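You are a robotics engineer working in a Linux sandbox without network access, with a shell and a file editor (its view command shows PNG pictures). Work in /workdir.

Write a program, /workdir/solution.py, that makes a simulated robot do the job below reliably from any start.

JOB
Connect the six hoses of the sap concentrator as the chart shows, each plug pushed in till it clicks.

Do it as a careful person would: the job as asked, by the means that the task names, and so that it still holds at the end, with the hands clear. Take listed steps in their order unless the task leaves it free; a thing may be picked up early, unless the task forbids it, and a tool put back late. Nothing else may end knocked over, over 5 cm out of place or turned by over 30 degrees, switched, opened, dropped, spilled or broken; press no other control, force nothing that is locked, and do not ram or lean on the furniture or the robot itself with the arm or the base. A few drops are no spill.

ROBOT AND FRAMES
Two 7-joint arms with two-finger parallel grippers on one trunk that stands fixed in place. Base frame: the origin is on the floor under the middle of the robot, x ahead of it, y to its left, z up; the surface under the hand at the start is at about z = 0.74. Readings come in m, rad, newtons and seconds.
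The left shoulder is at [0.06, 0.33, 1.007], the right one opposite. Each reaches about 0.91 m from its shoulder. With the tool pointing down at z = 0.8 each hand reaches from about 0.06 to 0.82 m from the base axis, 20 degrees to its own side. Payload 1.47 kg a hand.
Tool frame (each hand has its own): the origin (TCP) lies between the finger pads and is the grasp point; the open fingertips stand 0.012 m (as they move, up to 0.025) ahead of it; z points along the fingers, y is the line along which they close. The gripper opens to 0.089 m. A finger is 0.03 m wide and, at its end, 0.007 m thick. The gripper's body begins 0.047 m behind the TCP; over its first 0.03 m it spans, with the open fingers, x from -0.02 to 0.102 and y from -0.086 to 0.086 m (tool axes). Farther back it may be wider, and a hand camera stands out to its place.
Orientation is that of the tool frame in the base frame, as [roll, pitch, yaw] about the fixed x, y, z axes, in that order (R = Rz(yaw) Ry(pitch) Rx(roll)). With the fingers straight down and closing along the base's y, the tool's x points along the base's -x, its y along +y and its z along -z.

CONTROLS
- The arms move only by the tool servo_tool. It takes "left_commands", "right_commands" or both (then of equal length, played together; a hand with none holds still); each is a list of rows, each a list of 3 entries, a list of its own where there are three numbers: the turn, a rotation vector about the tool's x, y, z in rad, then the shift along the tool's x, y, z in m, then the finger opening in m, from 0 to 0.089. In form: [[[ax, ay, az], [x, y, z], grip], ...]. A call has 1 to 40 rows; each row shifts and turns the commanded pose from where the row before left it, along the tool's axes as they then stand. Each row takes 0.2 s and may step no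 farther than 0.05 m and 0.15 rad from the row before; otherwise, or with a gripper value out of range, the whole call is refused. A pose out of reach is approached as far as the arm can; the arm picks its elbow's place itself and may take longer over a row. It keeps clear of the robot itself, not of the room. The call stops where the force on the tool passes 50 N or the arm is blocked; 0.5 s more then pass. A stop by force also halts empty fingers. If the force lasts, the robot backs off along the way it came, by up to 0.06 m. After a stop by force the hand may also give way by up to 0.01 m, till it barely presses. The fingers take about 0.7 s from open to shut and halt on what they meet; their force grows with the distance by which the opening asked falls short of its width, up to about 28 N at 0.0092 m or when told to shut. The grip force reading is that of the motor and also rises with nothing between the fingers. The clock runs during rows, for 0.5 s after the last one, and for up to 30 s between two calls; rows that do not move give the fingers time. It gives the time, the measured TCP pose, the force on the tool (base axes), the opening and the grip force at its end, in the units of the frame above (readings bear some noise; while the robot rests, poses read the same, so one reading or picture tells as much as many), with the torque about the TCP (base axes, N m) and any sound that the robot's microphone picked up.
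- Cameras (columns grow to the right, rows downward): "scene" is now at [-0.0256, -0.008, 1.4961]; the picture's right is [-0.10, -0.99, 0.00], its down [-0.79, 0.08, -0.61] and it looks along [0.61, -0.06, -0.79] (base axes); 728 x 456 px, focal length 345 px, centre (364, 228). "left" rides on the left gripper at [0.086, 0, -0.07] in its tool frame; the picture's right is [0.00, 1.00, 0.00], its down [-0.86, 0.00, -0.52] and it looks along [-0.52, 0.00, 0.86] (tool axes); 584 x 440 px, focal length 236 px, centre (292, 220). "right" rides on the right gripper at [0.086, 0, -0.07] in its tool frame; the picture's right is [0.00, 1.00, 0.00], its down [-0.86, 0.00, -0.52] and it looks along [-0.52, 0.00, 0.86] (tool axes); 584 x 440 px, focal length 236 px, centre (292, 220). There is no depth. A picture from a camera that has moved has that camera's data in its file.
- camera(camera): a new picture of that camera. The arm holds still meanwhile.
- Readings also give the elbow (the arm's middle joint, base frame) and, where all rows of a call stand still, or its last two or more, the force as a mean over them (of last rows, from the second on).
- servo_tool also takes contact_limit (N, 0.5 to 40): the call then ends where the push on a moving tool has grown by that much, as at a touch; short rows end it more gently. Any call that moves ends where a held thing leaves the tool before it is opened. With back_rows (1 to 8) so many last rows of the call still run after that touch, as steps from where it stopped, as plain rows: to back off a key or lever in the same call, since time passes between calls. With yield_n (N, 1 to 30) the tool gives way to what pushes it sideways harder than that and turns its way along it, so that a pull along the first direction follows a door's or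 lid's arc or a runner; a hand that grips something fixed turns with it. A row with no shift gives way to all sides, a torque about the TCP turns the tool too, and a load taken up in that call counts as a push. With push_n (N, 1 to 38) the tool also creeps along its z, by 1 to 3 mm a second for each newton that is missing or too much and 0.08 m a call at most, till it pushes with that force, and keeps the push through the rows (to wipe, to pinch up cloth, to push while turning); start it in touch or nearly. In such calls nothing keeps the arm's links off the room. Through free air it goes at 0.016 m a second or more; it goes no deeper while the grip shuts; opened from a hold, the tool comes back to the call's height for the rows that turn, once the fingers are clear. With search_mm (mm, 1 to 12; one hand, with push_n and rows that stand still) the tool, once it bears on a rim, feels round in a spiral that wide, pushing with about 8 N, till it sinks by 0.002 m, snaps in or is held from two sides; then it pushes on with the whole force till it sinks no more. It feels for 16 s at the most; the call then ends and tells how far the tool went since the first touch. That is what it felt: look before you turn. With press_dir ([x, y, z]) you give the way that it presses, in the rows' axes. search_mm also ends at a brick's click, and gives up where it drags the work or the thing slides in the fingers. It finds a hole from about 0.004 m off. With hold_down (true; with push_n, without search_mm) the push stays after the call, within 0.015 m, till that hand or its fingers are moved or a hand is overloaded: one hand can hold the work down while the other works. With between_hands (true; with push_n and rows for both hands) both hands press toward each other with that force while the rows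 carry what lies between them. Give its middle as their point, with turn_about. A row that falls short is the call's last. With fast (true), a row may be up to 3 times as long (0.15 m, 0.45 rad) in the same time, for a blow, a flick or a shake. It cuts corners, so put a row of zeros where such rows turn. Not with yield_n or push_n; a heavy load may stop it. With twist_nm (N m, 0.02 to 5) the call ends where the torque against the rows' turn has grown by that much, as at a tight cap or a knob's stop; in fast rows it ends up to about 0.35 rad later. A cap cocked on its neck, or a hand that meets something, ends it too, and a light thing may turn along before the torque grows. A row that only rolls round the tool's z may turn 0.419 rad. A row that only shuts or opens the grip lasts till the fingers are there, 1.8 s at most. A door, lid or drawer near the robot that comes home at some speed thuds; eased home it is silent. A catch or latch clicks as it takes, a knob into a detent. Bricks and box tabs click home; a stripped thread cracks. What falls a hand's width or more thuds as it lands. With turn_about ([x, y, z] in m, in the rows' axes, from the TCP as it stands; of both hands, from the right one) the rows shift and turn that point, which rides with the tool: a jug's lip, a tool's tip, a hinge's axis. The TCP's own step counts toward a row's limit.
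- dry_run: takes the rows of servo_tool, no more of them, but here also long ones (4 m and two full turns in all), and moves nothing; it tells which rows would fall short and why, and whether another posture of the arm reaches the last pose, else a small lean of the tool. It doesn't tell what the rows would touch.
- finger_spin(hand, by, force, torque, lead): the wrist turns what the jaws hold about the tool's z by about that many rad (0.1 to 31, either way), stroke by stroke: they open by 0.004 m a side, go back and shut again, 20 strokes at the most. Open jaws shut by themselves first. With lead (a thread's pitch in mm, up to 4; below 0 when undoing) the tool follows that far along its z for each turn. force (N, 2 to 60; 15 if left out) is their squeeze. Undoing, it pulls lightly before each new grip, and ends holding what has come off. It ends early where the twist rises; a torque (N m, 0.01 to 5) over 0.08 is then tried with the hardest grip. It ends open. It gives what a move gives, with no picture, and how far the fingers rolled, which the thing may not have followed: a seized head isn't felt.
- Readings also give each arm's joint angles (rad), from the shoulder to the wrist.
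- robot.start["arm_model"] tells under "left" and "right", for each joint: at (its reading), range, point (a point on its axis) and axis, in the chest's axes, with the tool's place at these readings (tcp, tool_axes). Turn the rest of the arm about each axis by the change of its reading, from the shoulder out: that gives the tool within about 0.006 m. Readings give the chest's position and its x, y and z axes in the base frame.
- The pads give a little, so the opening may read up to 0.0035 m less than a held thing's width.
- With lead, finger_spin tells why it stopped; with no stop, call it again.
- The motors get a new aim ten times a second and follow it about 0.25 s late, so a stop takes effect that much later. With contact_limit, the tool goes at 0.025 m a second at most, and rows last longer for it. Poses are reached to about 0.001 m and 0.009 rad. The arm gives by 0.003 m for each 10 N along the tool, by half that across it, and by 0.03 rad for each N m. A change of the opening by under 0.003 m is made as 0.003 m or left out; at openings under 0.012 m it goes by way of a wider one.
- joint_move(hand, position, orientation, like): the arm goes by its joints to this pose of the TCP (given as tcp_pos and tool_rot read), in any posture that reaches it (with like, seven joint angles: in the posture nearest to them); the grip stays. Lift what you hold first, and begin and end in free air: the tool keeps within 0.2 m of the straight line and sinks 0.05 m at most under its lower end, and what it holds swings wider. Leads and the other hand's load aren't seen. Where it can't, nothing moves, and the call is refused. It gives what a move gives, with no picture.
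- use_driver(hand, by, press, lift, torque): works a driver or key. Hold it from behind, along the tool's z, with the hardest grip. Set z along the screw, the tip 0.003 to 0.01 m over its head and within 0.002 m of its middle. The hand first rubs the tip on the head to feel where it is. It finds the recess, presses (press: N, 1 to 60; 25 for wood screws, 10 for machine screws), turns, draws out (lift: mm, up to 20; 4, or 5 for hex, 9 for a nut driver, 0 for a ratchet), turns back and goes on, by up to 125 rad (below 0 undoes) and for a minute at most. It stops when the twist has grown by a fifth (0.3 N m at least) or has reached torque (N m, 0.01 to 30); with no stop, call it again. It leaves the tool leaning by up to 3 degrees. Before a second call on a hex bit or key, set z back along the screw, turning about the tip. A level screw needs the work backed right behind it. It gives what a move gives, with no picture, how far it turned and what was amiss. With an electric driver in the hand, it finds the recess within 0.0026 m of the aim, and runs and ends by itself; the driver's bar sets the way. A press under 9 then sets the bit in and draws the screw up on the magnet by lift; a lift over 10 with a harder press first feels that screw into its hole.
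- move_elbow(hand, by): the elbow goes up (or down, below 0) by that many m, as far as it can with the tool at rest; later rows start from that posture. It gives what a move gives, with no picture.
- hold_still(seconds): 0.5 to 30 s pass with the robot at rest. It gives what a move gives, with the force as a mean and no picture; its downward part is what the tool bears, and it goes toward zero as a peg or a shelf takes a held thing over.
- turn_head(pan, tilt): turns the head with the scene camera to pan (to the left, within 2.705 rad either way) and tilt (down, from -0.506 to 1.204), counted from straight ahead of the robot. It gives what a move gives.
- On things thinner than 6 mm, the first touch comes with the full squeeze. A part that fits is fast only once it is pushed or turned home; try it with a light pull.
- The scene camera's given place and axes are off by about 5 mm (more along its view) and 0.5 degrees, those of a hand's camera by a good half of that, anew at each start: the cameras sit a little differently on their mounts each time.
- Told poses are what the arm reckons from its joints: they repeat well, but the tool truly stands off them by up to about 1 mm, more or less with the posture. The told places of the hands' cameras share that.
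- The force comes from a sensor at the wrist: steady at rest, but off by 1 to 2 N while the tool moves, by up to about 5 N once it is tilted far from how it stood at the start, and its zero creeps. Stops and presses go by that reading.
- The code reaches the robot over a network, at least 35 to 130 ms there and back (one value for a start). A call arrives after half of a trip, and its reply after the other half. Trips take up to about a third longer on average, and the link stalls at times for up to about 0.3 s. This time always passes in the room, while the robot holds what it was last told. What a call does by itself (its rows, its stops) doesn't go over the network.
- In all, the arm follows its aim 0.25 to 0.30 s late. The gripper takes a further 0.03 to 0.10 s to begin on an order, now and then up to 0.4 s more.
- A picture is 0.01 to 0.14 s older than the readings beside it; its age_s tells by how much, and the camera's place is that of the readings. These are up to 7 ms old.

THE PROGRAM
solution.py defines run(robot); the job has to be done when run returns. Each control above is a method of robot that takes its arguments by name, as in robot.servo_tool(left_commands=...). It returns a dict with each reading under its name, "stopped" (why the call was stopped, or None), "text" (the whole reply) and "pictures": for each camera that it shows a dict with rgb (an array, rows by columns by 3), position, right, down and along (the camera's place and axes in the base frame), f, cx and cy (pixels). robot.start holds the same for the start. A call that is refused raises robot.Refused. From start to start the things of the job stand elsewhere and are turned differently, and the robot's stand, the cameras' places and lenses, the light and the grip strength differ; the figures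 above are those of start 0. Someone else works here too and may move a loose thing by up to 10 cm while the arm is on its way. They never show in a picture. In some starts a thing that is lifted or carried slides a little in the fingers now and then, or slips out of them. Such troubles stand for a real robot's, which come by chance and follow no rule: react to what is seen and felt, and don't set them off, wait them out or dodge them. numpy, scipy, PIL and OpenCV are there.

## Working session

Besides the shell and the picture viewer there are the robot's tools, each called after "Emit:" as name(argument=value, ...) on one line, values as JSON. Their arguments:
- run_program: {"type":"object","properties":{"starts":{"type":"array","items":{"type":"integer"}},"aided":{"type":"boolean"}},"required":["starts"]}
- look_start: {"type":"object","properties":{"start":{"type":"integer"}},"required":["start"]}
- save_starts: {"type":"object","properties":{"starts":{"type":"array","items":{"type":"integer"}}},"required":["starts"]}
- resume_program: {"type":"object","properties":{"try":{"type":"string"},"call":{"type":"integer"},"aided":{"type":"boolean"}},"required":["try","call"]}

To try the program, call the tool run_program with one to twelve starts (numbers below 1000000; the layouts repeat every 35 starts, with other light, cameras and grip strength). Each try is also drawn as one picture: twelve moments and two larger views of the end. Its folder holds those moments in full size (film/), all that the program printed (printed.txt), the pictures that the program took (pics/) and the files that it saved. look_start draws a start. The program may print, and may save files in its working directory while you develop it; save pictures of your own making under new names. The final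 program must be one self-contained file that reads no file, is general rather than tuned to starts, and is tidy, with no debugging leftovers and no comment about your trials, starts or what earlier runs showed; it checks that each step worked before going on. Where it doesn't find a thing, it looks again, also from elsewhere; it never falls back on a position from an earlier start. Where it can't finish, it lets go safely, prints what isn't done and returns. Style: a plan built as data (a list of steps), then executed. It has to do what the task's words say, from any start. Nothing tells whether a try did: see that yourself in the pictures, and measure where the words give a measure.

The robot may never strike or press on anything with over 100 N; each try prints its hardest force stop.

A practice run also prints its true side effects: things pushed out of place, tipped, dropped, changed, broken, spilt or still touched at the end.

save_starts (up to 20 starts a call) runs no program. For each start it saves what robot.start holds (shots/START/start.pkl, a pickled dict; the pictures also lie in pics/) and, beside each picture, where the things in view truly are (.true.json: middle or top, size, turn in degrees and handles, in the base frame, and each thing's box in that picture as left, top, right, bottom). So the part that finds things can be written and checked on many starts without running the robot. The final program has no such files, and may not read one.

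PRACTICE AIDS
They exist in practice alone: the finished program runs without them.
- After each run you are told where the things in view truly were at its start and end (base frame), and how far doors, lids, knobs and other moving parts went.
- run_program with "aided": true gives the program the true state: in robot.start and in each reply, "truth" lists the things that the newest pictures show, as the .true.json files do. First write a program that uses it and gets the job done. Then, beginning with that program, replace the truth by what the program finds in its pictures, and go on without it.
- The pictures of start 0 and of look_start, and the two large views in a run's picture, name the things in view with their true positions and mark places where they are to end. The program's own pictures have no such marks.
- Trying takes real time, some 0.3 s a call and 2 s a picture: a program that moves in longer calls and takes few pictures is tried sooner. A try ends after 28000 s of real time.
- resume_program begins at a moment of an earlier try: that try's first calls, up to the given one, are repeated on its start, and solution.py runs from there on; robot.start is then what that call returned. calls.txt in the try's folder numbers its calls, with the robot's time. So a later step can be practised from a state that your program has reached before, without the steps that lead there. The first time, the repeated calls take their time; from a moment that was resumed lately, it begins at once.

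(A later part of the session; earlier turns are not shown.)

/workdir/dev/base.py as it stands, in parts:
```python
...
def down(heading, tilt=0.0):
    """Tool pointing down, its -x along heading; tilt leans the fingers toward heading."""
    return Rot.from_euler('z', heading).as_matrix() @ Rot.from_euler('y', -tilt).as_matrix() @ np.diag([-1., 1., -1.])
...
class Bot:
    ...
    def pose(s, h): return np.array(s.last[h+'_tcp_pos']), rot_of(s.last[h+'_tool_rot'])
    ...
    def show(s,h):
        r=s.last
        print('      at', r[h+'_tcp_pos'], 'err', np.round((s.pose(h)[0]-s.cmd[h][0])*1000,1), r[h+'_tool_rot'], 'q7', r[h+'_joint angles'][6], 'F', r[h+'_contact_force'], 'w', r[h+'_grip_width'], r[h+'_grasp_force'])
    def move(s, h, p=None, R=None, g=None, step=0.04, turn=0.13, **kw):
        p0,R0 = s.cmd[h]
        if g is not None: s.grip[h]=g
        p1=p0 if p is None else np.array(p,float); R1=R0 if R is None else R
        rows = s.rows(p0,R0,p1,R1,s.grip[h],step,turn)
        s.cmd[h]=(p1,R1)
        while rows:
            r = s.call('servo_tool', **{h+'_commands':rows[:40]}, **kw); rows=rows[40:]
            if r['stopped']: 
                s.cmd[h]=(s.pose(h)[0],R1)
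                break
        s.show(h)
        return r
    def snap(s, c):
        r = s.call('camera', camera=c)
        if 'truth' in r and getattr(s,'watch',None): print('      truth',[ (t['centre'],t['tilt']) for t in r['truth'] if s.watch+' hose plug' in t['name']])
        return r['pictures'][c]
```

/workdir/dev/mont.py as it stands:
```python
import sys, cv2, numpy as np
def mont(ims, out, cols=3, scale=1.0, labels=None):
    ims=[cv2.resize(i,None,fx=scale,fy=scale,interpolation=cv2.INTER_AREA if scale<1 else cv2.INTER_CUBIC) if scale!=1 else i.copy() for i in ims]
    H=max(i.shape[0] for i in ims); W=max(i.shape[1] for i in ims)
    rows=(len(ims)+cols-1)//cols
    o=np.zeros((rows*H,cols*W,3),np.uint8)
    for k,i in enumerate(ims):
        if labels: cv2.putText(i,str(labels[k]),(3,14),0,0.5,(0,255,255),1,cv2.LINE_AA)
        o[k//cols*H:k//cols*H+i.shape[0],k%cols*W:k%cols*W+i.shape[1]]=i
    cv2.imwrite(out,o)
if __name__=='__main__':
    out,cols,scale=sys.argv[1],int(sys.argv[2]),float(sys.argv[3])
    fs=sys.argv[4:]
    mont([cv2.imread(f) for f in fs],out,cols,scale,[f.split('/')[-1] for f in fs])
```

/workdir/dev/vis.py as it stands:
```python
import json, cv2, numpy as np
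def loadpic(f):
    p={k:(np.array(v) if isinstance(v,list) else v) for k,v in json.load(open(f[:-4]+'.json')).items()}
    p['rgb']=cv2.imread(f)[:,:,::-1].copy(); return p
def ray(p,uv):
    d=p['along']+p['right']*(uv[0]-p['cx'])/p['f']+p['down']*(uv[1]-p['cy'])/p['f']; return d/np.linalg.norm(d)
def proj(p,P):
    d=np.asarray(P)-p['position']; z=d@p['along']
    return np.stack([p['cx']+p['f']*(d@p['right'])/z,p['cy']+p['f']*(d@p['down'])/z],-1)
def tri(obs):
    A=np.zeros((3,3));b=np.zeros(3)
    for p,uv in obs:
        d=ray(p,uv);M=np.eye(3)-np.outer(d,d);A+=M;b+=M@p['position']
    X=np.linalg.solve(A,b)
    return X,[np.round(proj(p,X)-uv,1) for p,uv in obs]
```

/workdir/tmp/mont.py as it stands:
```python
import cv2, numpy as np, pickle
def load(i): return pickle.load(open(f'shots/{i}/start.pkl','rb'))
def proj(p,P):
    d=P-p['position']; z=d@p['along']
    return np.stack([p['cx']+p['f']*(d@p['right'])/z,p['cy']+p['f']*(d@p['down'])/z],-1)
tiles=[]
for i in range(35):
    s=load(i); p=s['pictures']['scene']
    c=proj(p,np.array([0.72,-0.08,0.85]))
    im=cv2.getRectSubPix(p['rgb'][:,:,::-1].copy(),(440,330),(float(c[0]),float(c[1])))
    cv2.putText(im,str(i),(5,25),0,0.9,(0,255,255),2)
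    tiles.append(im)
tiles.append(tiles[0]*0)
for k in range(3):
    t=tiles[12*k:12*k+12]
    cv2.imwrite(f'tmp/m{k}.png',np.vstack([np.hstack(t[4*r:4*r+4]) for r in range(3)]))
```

Emit:
run_program(starts=[0], aided=true)

```text
start 0: the program ran to its end; ended at 34 s after 24 calls; force stops 0; side effects: none; picture: runs/008_start0/film.png
truly, at the start (base frame, m): green hose middle [0.541, 0.151, 0.744]; green hose plug middle [0.514, 0.338, 0.747], turned 10.0 degrees; green hose plug middle [0.569, -0.035, 0.747], turned 9.0 degrees; red hose middle [0.617, -0.334, 0.744]; red hose plug middle [0.6, -0.147, 0.747], turned 7.0 degrees; red hose plug middle [0.634, -0.522, 0.747], turned 7.0 degrees; black hose middle [0.372, 0.117, 0.744]; black hose plug middle [0.369, 0.305, 0.747], turned 2.0 degrees; black hose plug middle [0.375, -0.072, 0.747], turned 2.0 degrees; blue hose middle [0.434, -0.328, 0.744]; blue hose plug middle [0.43, -0.14, 0.747], turned 3.0 degrees; blue hose plug middle [0.439, -0.517, 0.747], turned 3.0 degrees; orange hose middle [0.519, 0.032, 0.744]; orange hose plug middle [0.487, 0.218, 0.747], turned 12.0 degrees; orange hose plug middle [0.551, -0.154, 0.747], turned 12.0 degrees; yellow hose middle [0.546, -0.224, 0.744]
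truly, at the end (base frame, m): green hose middle [0.541, 0.151, 0.744]; green hose plug middle [0.514, 0.338, 0.747], turned 10.0 degrees; green hose plug middle [0.569, -0.035, 0.747], turned 9.0 degrees; red hose middle [0.617, -0.334, 0.744]; red hose plug middle [0.6, -0.147, 0.747], turned 7.0 degrees; red hose plug middle [0.634, -0.522, 0.747], turned 7.0 degrees; black hose middle [0.372, 0.117, 0.744]; black hose plug middle [0.369, 0.305, 0.747], turned 2.0 degrees; black hose plug middle [0.375, -0.072, 0.747], turned 2.0 degrees; blue hose middle [0.434, -0.328, 0.744]; blue hose plug middle [0.43, -0.14, 0.747], turned 3.0 degrees; blue hose plug middle [0.439, -0.517, 0.747], turned 3.0 degrees; orange hose middle [0.519, 0.032, 0.744]; orange hose plug middle [0.487, 0.218, 0.747], turned 12.0 degrees; orange hose plug middle [0.551, -0.154, 0.747], turned 12.0 degrees; yellow hose middle [0.546, -0.224, 0.744]
    servo_tool wall 1.07 t 1.2 stopped  {}
      at [0.3501, 0.1998, 1.0003] err [ 0.1 -0.2  0.3] [3.141, 0.002, 3.142] q7 -2.361 F [0.2, -0.5, -0.4] w 0.0137 0.0
    servo_tool wall 2.44 t 4.3 stopped  {}
      at [0.3586, -0.1841, 1.0481] err [ 8.6 -4.1 -1.9] [3.007, 0.817, -2.059] q7 -3.06 F [-0.2, -0.4, 0.0] w 0.0888 0.1
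    servo_tool wall 2.50 t 7.6 stopped  {}
      at [0.3501, 0.1999, 1.0] err [ 0.1 -0.1  0. ] [3.14, -0.002, -1.571] q7 -0.983 F [-0.1, -0.1, 0.3] w 0.0137 0.1
    servo_tool wall 0.80 t 8.8 stopped  {}
      at [0.3501, 0.1999, 1.0] err [ 0.1 -0.1  0. ] [3.14, -0.002, -1.573] q7 -0.984 F [-0.1, 0.1, 0.0] w 0.0295 0.0
    servo_tool wall 2.58 t 12.2 stopped  {}
      at [0.3502, 0.3506, 1.0999] err [ 0.2  0.6 -0.1] [-3.14, 0.0, -3.14] q7 -2.58 F [-0.1, -0.7, 0.1] w 0.0888 0.0
    servo_tool wall 2.52 t 15.5 stopped  {}
      at [0.4293, -0.3669, 1.1068] err [-20.7 -16.9   6.8] [-3.018, -0.119, 2.929] q7 -2.286 F [0.5, 0.2, -0.2] w 0.0888 0.0
    servo_tool wall 1.56 t 17.1 stopped  {}
      at [0.4804, 0.4493, 1.0004] err [ 0.4 -0.7  0.4] [3.141, -0.003, 2.639] q7 -3.063 F [0.2, -0.7, 0.4] w 0.0888 0.0
    servo_tool wall 1.53 t 19.1 stopped  {}
      at [0.5006, 0.2512, 1.1005] err [0.6 1.2 0.5] [3.137, -0.003, -3.142] q7 -2.304 F [0.1, 0.7, -0.2] w 0.0888 0.1
    servo_tool wall 2.50 t 22.1 stopped  {}
      at [0.5497, 0.0003, 1.101] err [-0.3  0.3  1. ] [-3.138, 0.002, -2.341] q7 -1.997 F [0.4, 0.2, 0.4] w 0.0888 0.1
    servo_tool wall 1.35 t 23.8 stopped  {}
      at [0.5498, 0.0002, 1.0003] err [-0.2  0.2  0.3] [-3.14, -0.002, -1.939] q7 -1.682 F [0.3, -0.1, -0.1] w 0.0888 0.0
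    servo_tool wall 2.37 t 26.8 stopped  {}
      at [0.3496, 0.3496, 1.0998] err [-0.4 -0.4 -0.2] [-3.14, 0.003, 3.138] q7 -2.398 F [-0.1, -0.5, 0.0] w 0.0888 0.0
    servo_tool wall 1.01 t 28.1 stopped  {}
      at [0.5256, -0.3879, 1.0955] err [-24.4 -37.9  -4.5] [-3.017, -0.119, 2.922] q7 -2.438 F [0.0, 0.0, -0.1] w 0.0888 0.0
    servo_tool wall 1.86 t 30.5 stopped  {}
      at [0.5861, -0.0967, 1.0583] err [ 36.1 -46.7 -41.7] [-3.017, -0.117, 2.92] q7 -2.121 F [0.3, -0.5, 0.1] w 0.0888 0.0
    servo_tool wall 2.84 t 34.3 stopped  {}
      at [0.4977, -0.4989, 1.0683] err [-52.3  51.1  18.3] [-3.116, -0.169, -2.691] q7 -3.063 F [0.0, -0.3, -0.2] w 0.0888 0.0
```

```bash
cd /workdir && python3 dev/mont.py tmp/m0.png 3 1 $(ls runs/008_start0/pics/*.png | grep -v /000 | head -3); python3 dev/mont.py tmp/m1.png 3 1 $(ls runs/008_start0/pics/*.png | grep -v /000 | tail -7|head -6)
```

```text
(no output)
```

View /workdir/tmp/m0.png

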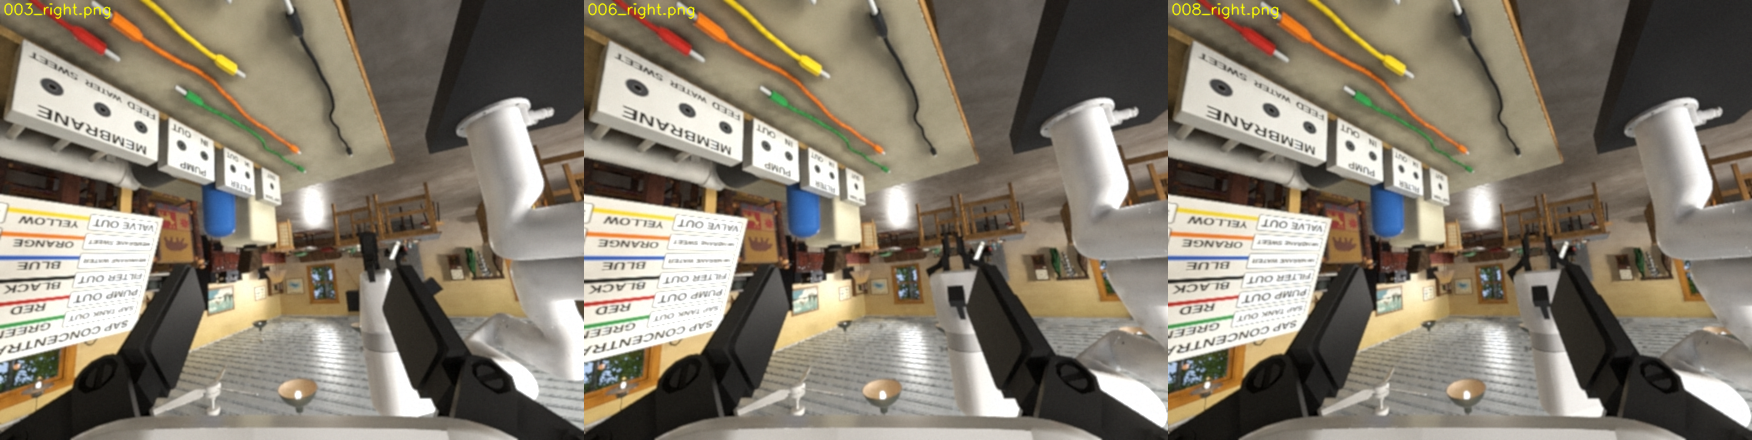

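View /workdir/tmp/m1.png

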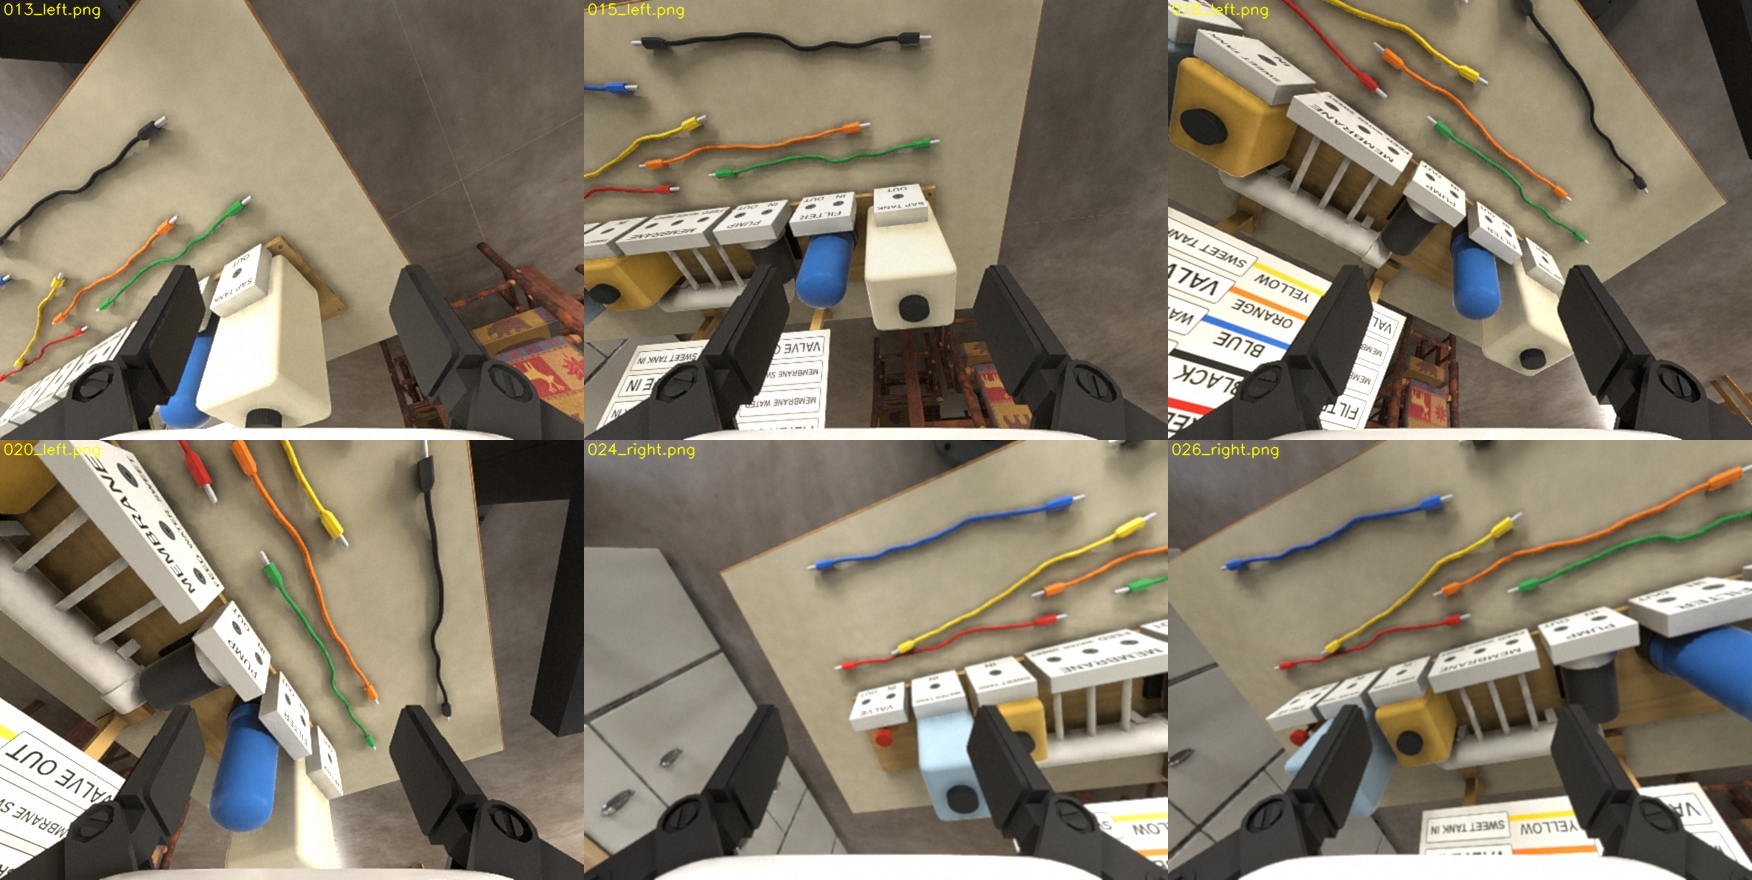

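```bash
cd /workdir && cat > tmp/t3.py <<'E'
import sys; sys.path.insert(0,'dev')
from vis import *
from mont import mont
D='runs/008_start0/pics/'
P={f[:3]:loadpic(D+f+'.png') for f in ['013_left','015_left','018_left','020_left','024_right','026_right']}
P['s']=loadpic('runs/004_start0/pics/026_scene.png'); P['002']=loadpic('runs/004_start0/pics/002_left.png')
H=np.radians(7.4); n=np.array([np.cos(H),np.sin(H),0]); u=np.array([np.sin(H),-np.cos(H),0]); S=np.array([0.5915,0.2888,0])
def M(X): return np.round([(X-S)@u,(X-S)@n,X[2]],3)
def T(name,**o):
    X,r=tri([(P[k[1:]],np.array(v,float)) for k,v in o.items()]); print(name,M(X),r)
T('sap cap',_015=(329,311),_018=(364,360),_013=(265,421))
T('sap front right',_015=(281,268),_013=(198,400))
T('sap front left',_015=(371,260),_013=(252,372))
T('blue top',_015=(236,290),_018=(311,302),_020=(241,366))
T('yellow cap',_015=(16,296),_018=(30,121),_026=(240,304))
T('table corner L',_018=(558,203),_020=(504,310),_013=(246,-8))
def onz(p,uv,z):
    d=ray(p,uv);return p['position']+d*(z-p['position'][2])/d[2]
print('table corner R near',M(onz(P['024'],(136,135),0.74)),'far',M(onz(P['024'],(266,373),0.74)))
print('table corner L near',M(onz(P['018'],(558,203),0.74)))
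for k in ['024','s']:
    pass
boxes=[(-0.05,0.05,0.025,0.15,0.755,0.965),(-0.042,0.042,0,0.026,0.753,0.843),(0.595,0.69,0.025,0.13,0.755,0.93),(0.5,0.585,0.025,0.11,0.755,0.87),(0.095,0.165,0.04,0.11,0.755,0.93),(0.25,0.6,0.2,0.21,0.88,1.16)]
ims=[]
for k in ['013','015','024','s']:
    p=P[k];im=cv2.resize(p['rgb'][:,:,::-1],None,fx=1.5,fy=1.5)
    for b in boxes:
        C=np.array([S+u*b[i]+n*b[2+j]+[0,0,b[4+l]] for i in (0,1) for j in (0,1) for l in (0,1)])
        uv=proj(p,C)*1.5
        for a in range(8):
            for bit in (1,2,4):
                if not a&bit: cv2.line(im,tuple(uv[a].astype(int)),tuple(uv[a|bit].astype(int)),(255,0,255),1)
    ims.append(im[:,:900] if k!='s' else im[:660,150:1026])
mont(ims,'tmp/z0.png',2)
E
python3 tmp/t3.py
```

```text
sap cap [-0.001  0.092  0.96 ] [array([ 1.6, -1.9]), array([-1.3, -0.1]), array([-1. ,  2.5])]
sap front right [0.057 0.034 0.939] [array([1., 3.]), array([-1.7, -3.4])]
sap front left [-0.053  0.013  0.954] [array([-0.9, -2.1]), array([1.4, 2.7])]
blue top [0.13  0.07  0.926] [array([ 0.4, -1.8]), array([-2., -0.]), array([0.8, 2.5])]
yellow cap [0.536 0.078 0.883] [array([-0.2, -0.8]), array([5.1, 6.1]), array([-4.2, -0.4])]
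table corner L [-0.226 -0.291  0.738] [array([-11.4,   5.9]), array([-12.1,   1.3]), array([-32.2, -42.2])]
table corner R near [ 0.972 -0.302  0.74 ] far [0.978 0.391 0.74 ]
table corner L near [-0.227 -0.311  0.74 ]
```

View /workdir/tmp/z0.png

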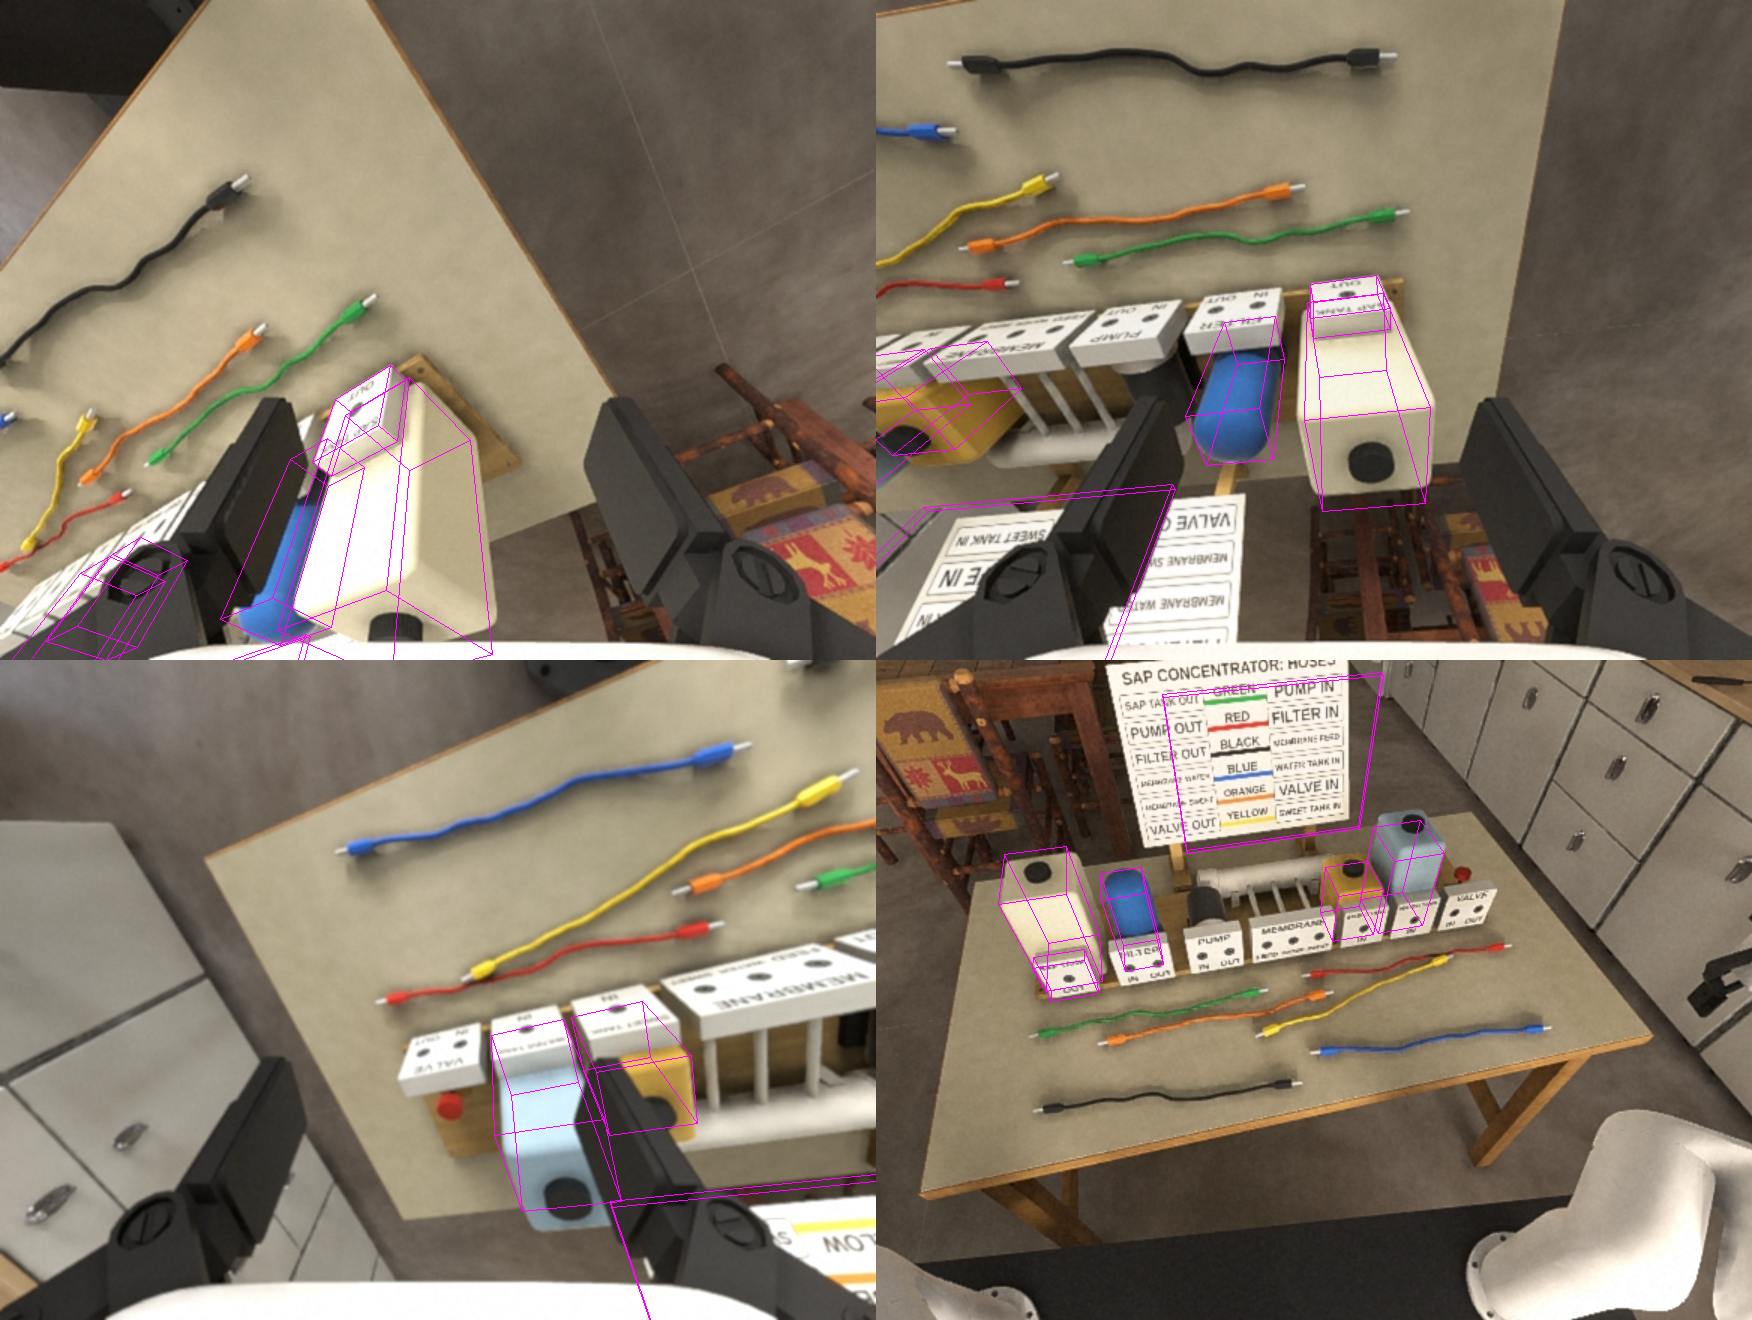

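```bash
cd /workdir && cat > tmp/t4.py <<'E'
import sys,pickle; sys.path.insert(0,'dev')
from vis import *
from mont import mont
from scipy import ndimage as ndi
SS=np.array([0,0.105,0.155,0.235,0.285,0.355,0.405,0.455,0.5425,0.6425,0.725,0.775]); ZS=0.7955
def onz(p,uv,z):
    uv=np.asarray(uv,float)
    d=p['along']+p['right']*((uv[...,0:1]-p['cx'])/p['f'])+p['down']*((uv[...,1:2]-p['cy'])/p['f'])
    return p['position']+d*(z-p['position'][2])/d[...,2:3]
def find(p):
    g=np.log(p['rgb'].astype(np.float32).mean(2)+8)
    c=cv2.GaussianBlur(g,(0,0),1.0)
    r=0.0165*p['f']/0.95
    ring=np.array([ndi.shift(c,(0.8*r*np.sin(a),r*np.cos(a)),order=1,mode='nearest') for a in np.arange(12)*np.pi/6])
    s=np.sort(ring,0)[1]-c
    pk=(s==cv2.dilate(s,np.ones((5,5))))&(s>0.25)
    v,u=np.nonzero(pk); X=onz(p,np.c_[u,v]+0.5,ZS)[:,:2]; w=s[v,u]
    ok=(X[:,0]>0.3)&(X[:,0]<1.0)&(abs(X[:,1])<1); X=X[ok];w=w[ok]
    best=(0,None)
    for i in range(len(X)):
        for j in range(len(X)):
            d=X[j]-X[i];L=np.linalg.norm(d)
            if L<0.15 or L>0.8 or -d[1]/L<0.8: continue
            d=d/L
            for a in range(12):
                for b in range(a+1,12):
                    if abs(SS[b]-SS[a]-L)<0.012:
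                        Q=X[i]+np.outer((SS-SS[a])*L/(SS[b]-SS[a]),d)
                        D=np.linalg.norm(Q[:,None]-X,axis=2);k=D.argmin(1);m=D.min(1)
                        sc=(w[k]*np.exp(-(m/0.006)**2)).sum()
                        if sc>best[0]: best=(sc,k,m)
    sc,k,m=best; ok=m<0.008
    A=np.c_[np.ones(ok.sum()),SS[ok]]; co=np.linalg.lstsq(A,X[k[ok]],rcond=None)[0]
    return co,ok.sum(),sc,len(X)
out={}
for i in range(35):
    s=pickle.load(open(f'shots/{i}/start.pkl','rb'));p=s['pictures']['scene']
    co,n,sc,N=find(p); u=co[1]/np.linalg.norm(co[1]); H=np.arctan2(u[0],-u[1]); O=co[0]+0.39*(co[1]-u)
    nn=np.array([np.cos(H),np.sin(H)])
    T={}
    for c in ['scene','left','right']:
        for t in json.load(open(f'shots/{i}/pics/000_{c}.true.json'))['things']:
            if 'plug' in t['name']: T[tuple(t['centre'])]=t['name'][:3]
    d=sorted((round(float(-(np.array(k[:2])-O)@nn),3),round(float((np.array(k[:2])-O)@u),2),v) for k,v in T.items())
    S=O+np.outer(SS,u)-nn*0.02
    dl=np.linalg.norm(S-[0.06,0.33],axis=1);dr=np.linalg.norm(S-[0.06,-0.33],axis=1)
    print(i,n,N,'O',np.round(O,3),'H %.1f'%np.degrees(H),'worst reach %.3f'%np.minimum(dl,dr).max(),'nearest',d[:2],'far',d[-1][0], 's',min(x[1] for x in d),max(x[1] for x in d))
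    out[i]=(O,H)
pickle.dump(out,open('dev/machines.pkl','wb'))
E
python3 tmp/t4.py
```

```text
0 8 62 O [0.6   0.283] H 7.3 worst reach 0.646 nearest [(0.055, 0.43, 'red'), (0.069, 0.8, 'red')] far 0.269 s -0.07 0.8
1 10 97 O [0.65  0.037] H -7.9 worst reach 0.640 nearest [(-0.005, 0.86, 'red'), (0.027, 0.39, 'ora')] far 0.24 s -0.14 0.86
2 12 65 O [0.668 0.26 ] H -7.4 worst reach 0.634 nearest [(0.007, 0.9, 'red'), (0.042, 0.3, 'ora')] far 0.238 s -0.1 0.9
3 11 71 O [0.699 0.202] H -10.0 worst reach 0.654 nearest [(0.007, 0.88, 'red'), (0.066, -0.13, 'ora')] far 0.278 s -0.13 0.88
4 10 72 O [0.666 0.384] H -6.3 worst reach 0.626 nearest [(-0.015, -0.14, 'ora'), (0.003, 0.45, 'gre')] far 0.264 s -0.14 0.89
5 12 58 O [0.494 0.298] H 3.5 worst reach 0.536 nearest [(0.007, 0.33, 'ora'), (0.039, 0.7, 'red')] far 0.264 s -0.12 0.9
6 12 58 O [0.505 0.508] H 11.6 worst reach 0.615 nearest [(0.012, 0.2, 'gre'), (0.029, 0.42, 'ora')] far 0.241 s -0.17 0.87
7 12 44 O [0.589 0.299] H 3.3 worst reach 0.614 nearest [(0.028, -0.02, 'ora'), (0.07, 0.42, 'gre')] far 0.253 s -0.03 0.81
8 10 78 O [0.657 0.184] H -11.1 worst reach 0.622 nearest [(0.025, 0.87, 'red'), (0.07, 0.23, 'bla')] far 0.261 s -0.13 0.87
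9 10 48 O [0.698 0.319] H -9.3 worst reach 0.641 nearest [(-0.01, -0.17, 'gre'), (0.033, 0.82, 'red')] far 0.243 s -0.17 0.86
10 11 52 O [0.642 0.19 ] H -10.2 worst reach 0.608 nearest [(-0.013, 0.88, 'red'), (0.017, 0.21, 'gre')] far 0.27 s -0.16 0.88
11 12 150 O [0.583 0.264] H -6.8 worst reach 0.564 nearest [(0.046, 0.34, 'red'), (0.062, 0.26, 'gre')] far 0.244 s -0.11 0.91
12 12 62 O [0.521 0.281] H 0.2 worst reach 0.549 nearest [(0.01, 0.75, 'red'), (0.014, -0.09, 'ora')] far 0.255 s -0.09 0.79
13 12 79 O [0.557 0.195] H -2.2 worst reach 0.553 nearest [(0.005, -0.08, 'ora'), (0.044, 0.85, 'red')] far 0.274 s -0.09 0.93
14 10 78 O [0.561 0.302] H 8.2 worst reach 0.609 nearest [(0.042, 0.43, 'red'), (0.068, 0.26, 'gre')] far 0.275 s -0.1 0.89
15 12 119 O [0.656 0.133] H -13.5 worst reach 0.626 nearest [(0.023, 0.33, 'red'), (0.03, -0.06, 'ora')] far 0.222 s -0.19 0.88
16 10 53 O [0.599 0.334] H 5.1 worst reach 0.631 nearest [(0.019, 0.52, 'red'), (0.024, 0.89, 'red')] far 0.239 s -0.09 0.9
17 12 90 O [0.608 0.152] H -6.8 worst reach 0.607 nearest [(-0.041, 0.94, 'red'), (0.033, 0.24, 'gre')] far 0.218 s -0.14 0.94
18 11 52 O [0.618 0.33 ] H -3.0 worst reach 0.603 nearest [(0.053, 0.24, 'gre'), (0.059, 0.34, 'blu')] far 0.208 s -0.13 0.79
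19 12 98 O [0.649 0.321] H -7.2 worst reach 0.607 nearest [(0.073, 0.25, 'gre'), (0.082, -0.13, 'gre')] far 0.282 s -0.13 0.89
20 11 67 O [0.695 0.259] H -13.3 worst reach 0.634 nearest [(0.027, 0.73, 'red'), (0.059, 0.35, 'red')] far 0.249 s -0.13 0.86
21 12 82 O [0.679 0.241] H -6.9 worst reach 0.655 nearest [(0.021, 0.24, 'gre'), (0.046, 0.87, 'red')] far 0.251 s -0.12 0.87
22 12 48 O [0.586 0.347] H 4.0 worst reach 0.620 nearest [(0.062, 0.87, 'red'), (0.087, 0.49, 'red')] far 0.255 s -0.13 0.87
23 10 63 O [0.681 0.276] H 1.5 worst reach 0.688 nearest [(0.055, 0.82, 'red'), (0.067, 0.45, 'red')] far 0.27 s -0.12 0.82
24 12 56 O [0.562 0.293] H -2.2 worst reach 0.570 nearest [(0.016, 0.75, 'red'), (0.018, 0.4, 'ora')] far 0.243 s -0.13 0.8
25 10 66 O [0.544 0.338] H 14.2 worst reach 0.661 nearest [(0.043, 0.8, 'red'), (0.105, 0.26, 'ora')] far 0.286 s -0.11 0.8
26 10 44 O [0.668 0.319] H 0.7 worst reach 0.662 nearest [(0.016, -0.04, 'ora'), (0.045, 0.07, 'gre')] far 0.221 s -0.16 0.82
27 10 59 O [0.677 0.279] H -9.9 worst reach 0.639 nearest [(0.072, 0.44, 'gre'), (0.073, 0.26, 'ora')] far 0.274 s -0.12 0.81
28 11 77 O [0.578 0.401] H 4.9 worst reach 0.624 nearest [(0.075, -0.01, 'ora'), (0.084, -0.13, 'gre')] far 0.246 s -0.13 0.87
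29 11 61 O [0.552 0.258] H 5.9 worst reach 0.586 nearest [(0.019, 0.37, 'ora'), (0.025, 0.21, 'gre')] far 0.265 s -0.16 0.81
30 12 58 O [0.614 0.494] H -3.0 worst reach 0.587 nearest [(0.022, 0.46, 'red'), (0.044, -0.16, 'gre')] far 0.287 s -0.16 0.83
31 10 89 O [0.634 0.267] H -3.8 worst reach 0.620 nearest [(0.004, -0.02, 'ora'), (0.014, 0.35, 'ora')] far 0.277 s -0.02 0.82
32 11 63 O [0.631 0.296] H 5.4 worst reach 0.661 nearest [(-0.014, -0.13, 'ora'), (0.036, 0.3, 'gre')] far 0.259 s -0.13 0.87
33 11 77 O [0.566 0.305] H -4.4 worst reach 0.557 nearest [(0.018, 0.0, 'ora'), (0.018, 0.38, 'ora')] far 0.255 s -0.09 0.85
34 10 69 O [0.609 0.161] H 6.8 worst reach 0.682 nearest [(0.029, 0.25, 'ora'), (0.031, 0.76, 'red')] far 0.223 s -0.15 0.86
```

```bash
cd /workdir && cat > tmp/t5.py <<'E'
import sys,pickle,collections; sys.path.insert(0,'dev')
from vis import *
from mont import mont
Ms=pickle.load(open('dev/machines.pkl','rb'))
st=collections.defaultdict(list);tabs=[]
tiles=[]
for i in range(35):
    s=pickle.load(open(f'shots/{i}/start.pkl','rb'))
    O,H=Ms[i];n=np.array([np.cos(H),np.sin(H),0]);u=np.array([np.sin(H),-np.cos(H),0]);O=np.r_[O,0.74]
    for c in ['left','right']:
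        p=s['pictures'][c];rgb=p['rgb'].astype(float)
        ss,dd=np.meshgrid(np.arange(-0.1,0.9,0.01),np.arange(0.08,0.28,0.01))
        uv=proj(p,O+ss[...,None]*u-dd[...,None]*n).reshape(-1,2).astype(int);uv=uv[(uv[:,0]>0)&(uv[:,0]<584)&(uv[:,1]>0)&(uv[:,1]<260)]
        tab=np.median(rgb[uv[:,1],uv[:,0]],0);tabs.append(tab)
        for t in json.load(open(f'shots/{i}/pics/000_{c}.true.json'))['things']:
            if t['name'].endswith('hose'):
                l,tp,r,b=t['box']; b=min(b,258)
                if b-tp<4 or r-l<60: continue
                reg=cv2.GaussianBlur(rgb,(0,0),0.6)[tp:b,l:r].reshape(-1,3)/tab
                k=t['name'][:-5]
                mx=reg.max(1);mn=reg.min(1)
                hue=np.degrees(np.arctan2(np.sqrt(3)*(reg[:,1]-reg[:,2]),2*reg[:,0]-reg[:,1]-reg[:,2]))
                h0={'red':0,'orange':24,'yellow':52,'green':135,'blue':-140,'black':0}[k]
                sc=-mx if k=='black' else (mx-mn)*(abs(hue-h0)<(13 if k in('red','orange','yellow') else 40))
                j=np.argsort(-sc)[:(r-l)]
                st[k].append(np.r_[np.median(reg[j],0),np.median(hue[j])])
    if i<12:
        p=s['pictures']['left' if i%2 else 'right'];tiles.append(p['rgb'][40:300,:,::-1])
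for k,v in st.items():
    v=np.array(v);print(k,len(v),np.round(np.percentile(v,[3,50,97],axis=0),2).T.tolist())
tabs=np.array(tabs);print(tabs.min(0),np.median(tabs,0),tabs.max(0),(tabs[:,0]/tabs[:,2]).min(),(tabs[:,0]/tabs[:,2]).max())
mont(tiles,'tmp/z0.png',3)
E
python3 tmp/t5.py
```

```text
Traceback (most recent call last):
  File "/workdir/tmp/t5.py", line 17, in <module>
    l,tp,r,b=t['box']; b=min(b,258)
             ~^^^^^^^
KeyError: 'box'
```

View /workdir/tmp/z0.png

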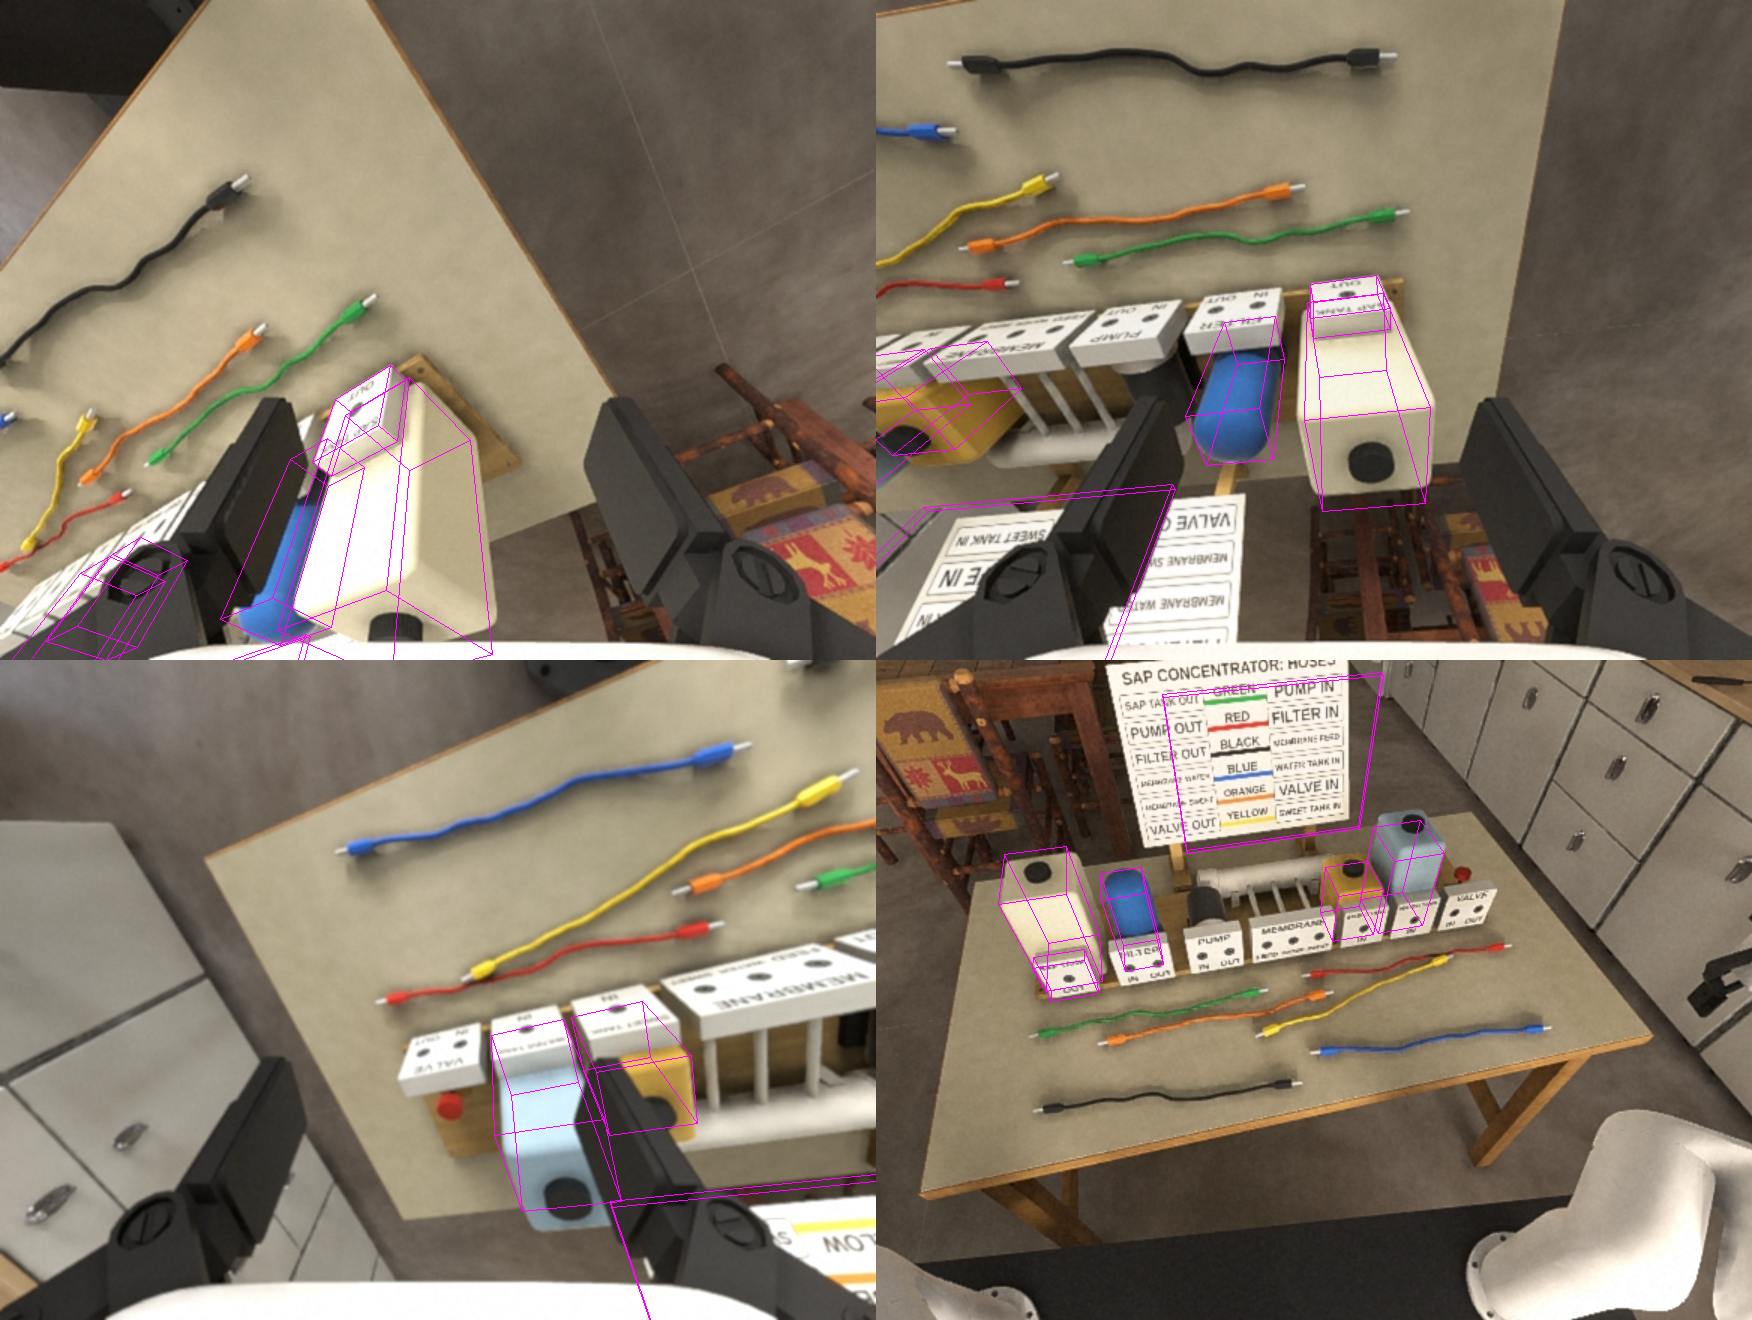

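```bash
cd /workdir && sed -i "s/if t\['name'\].endswith('hose'):/if t['name'].endswith('hose') and 'box' in t:/" tmp/t5.py && python3 tmp/t5.py
python3 - <<'E'
s=open('/workdir/dev/base.py').read()
s=s.replace("""                break
        s.show(h)""","""                break
        if not r['stopped'] and np.linalg.norm(r[h+'_contact_force'])<2 and Rot.from_matrix(s.pose(h)[1].T@R1).magnitude()>0.04:
            print('SHORT'); s.cmd[h]=s.pose(h)
        s.show(h)""")
open('/workdir/dev/base.py','w').write(s)
E
cat > dev/e5.py <<'E'
def run(robot):
    b=Bot(robot); b.watch='green'
    T=np.radians(8)
    H=np.radians(7.4); n=np.array([np.cos(H),np.sin(H),0]); u=np.array([np.sin(H),-np.cos(H),0]); S=np.array([0.5915,0.2888,0.7955])
    h=np.radians(100); a=np.array([np.cos(h),np.sin(h),0])
    c=np.array([0.514,0.338,0.747])
    g=c-a*0.015
    b.move('right',[0.3,-0.5,1.0],down(0))
    b.move('left',[g[0],g[1],0.80],down(h,T),g=0.024); b.snap('left')
    b.move('left',[g[0],g[1],0.772],down(h,T))
    r=b.move('left',[g[0],g[1],0.758],down(h,T),step=0.002,contact_limit=3)
    p,R=b.pose('left'); zt=p[2]
    b.move('left',p+[0,0,0.0012]); b.snap('left')
    r=b.move('left',g=0.0); b.snap('left')
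    dz=b.pose('left')[0][2]-0.747
    b.move('left',[g[0]-0.03,g[1]-0.1,0.95],down(h,T),step=0.03); b.snap('left'); b.snap('scene')
    b.move('left',[0.42,0.15,1.17],down(h,T),step=0.03); b.snap('left'); b.snap('scene'); b.snap('right')
    b.move('left',[0.42,0.10,1.17],down(np.radians(65),T),step=0.03); b.snap('left'); b.snap('scene')
    b.move('left',[0.42,0.10,1.07],down(np.radians(65),T),step=0.02); b.snap('scene')
    b.move('left',S-n*0.09+[0,0,0.08],down(np.radians(40),T),step=0.02); b.snap('left'); b.snap('scene')
    b.move('left',S-n*0.06+[0,0,dz+0.005],down(H,T),step=0.02); b.snap('left'); b.snap('scene')
    b.move('left',S-n*0.046+[0,0,dz],down(H,T),step=0.02); b.snap('left')
    for i in range(11):
        r=b.move('left',S-n*(0.037-i*0.003)+[0,0,dz],down(H,T),step=0.003); b.snap('left'); print(r['left_ft_torque'])
        if 'click' in r['text']: print(r['text']); break
    b.cmd['left']=b.cmd['left']
    r=b.move('left',S-n*0.023+[0,0,dz]); b.snap('left')
    r=b.move('left',g=0.028); b.snap('left')
    p,R=b.pose('left')
    b.move('left',p-n*0.01+[0,0,0.06]); b.snap('left')
    b.move('left',p-n*0.05+u*0.2+[0,0,0.18],g=0.089); b.snap('left'); b.snap('scene')
E
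cat dev/base.py dev/e5.py > solution.py
```

```text
green 68 [[0.31, 0.39, 0.5], [0.74, 0.85, 1.11], [0.46, 0.55, 0.73], [136.55, 140.48, 144.78]]
red 60 [[0.85, 0.98, 1.21], [0.28, 0.33, 0.44], [0.26, 0.32, 0.43], [0.24, 1.05, 2.17]]
black 61 [[0.14, 0.2, 0.29], [0.16, 0.21, 0.3], [0.15, 0.23, 0.3], [-145.17, -133.14, 35.42]]
orange 69 [[nan, nan, nan], [nan, nan, nan], [nan, nan, nan], [nan, nan, nan]]
yellow 60 [[1.18, 1.33, 1.57], [1.07, 1.21, 1.48], [0.25, 0.45, 0.54], [52.22, 53.77, 55.22]]
blue 49 [[0.27, 0.35, 0.43], [0.5, 0.61, 0.75], [1.07, 1.28, 1.63], [-136.61, -135.37, -133.83]]
[nan nan nan] [nan nan nan] [nan nan nan] nan nan
numpy/_core/fromnumeric.py:3860: RuntimeWarning: Mean of empty slice.
  return _methods._mean(a, axis=axis, dtype=dtype,
numpy/_core/_methods.py:136: RuntimeWarning: invalid value encountered in divide
  ret = um.true_divide(
```

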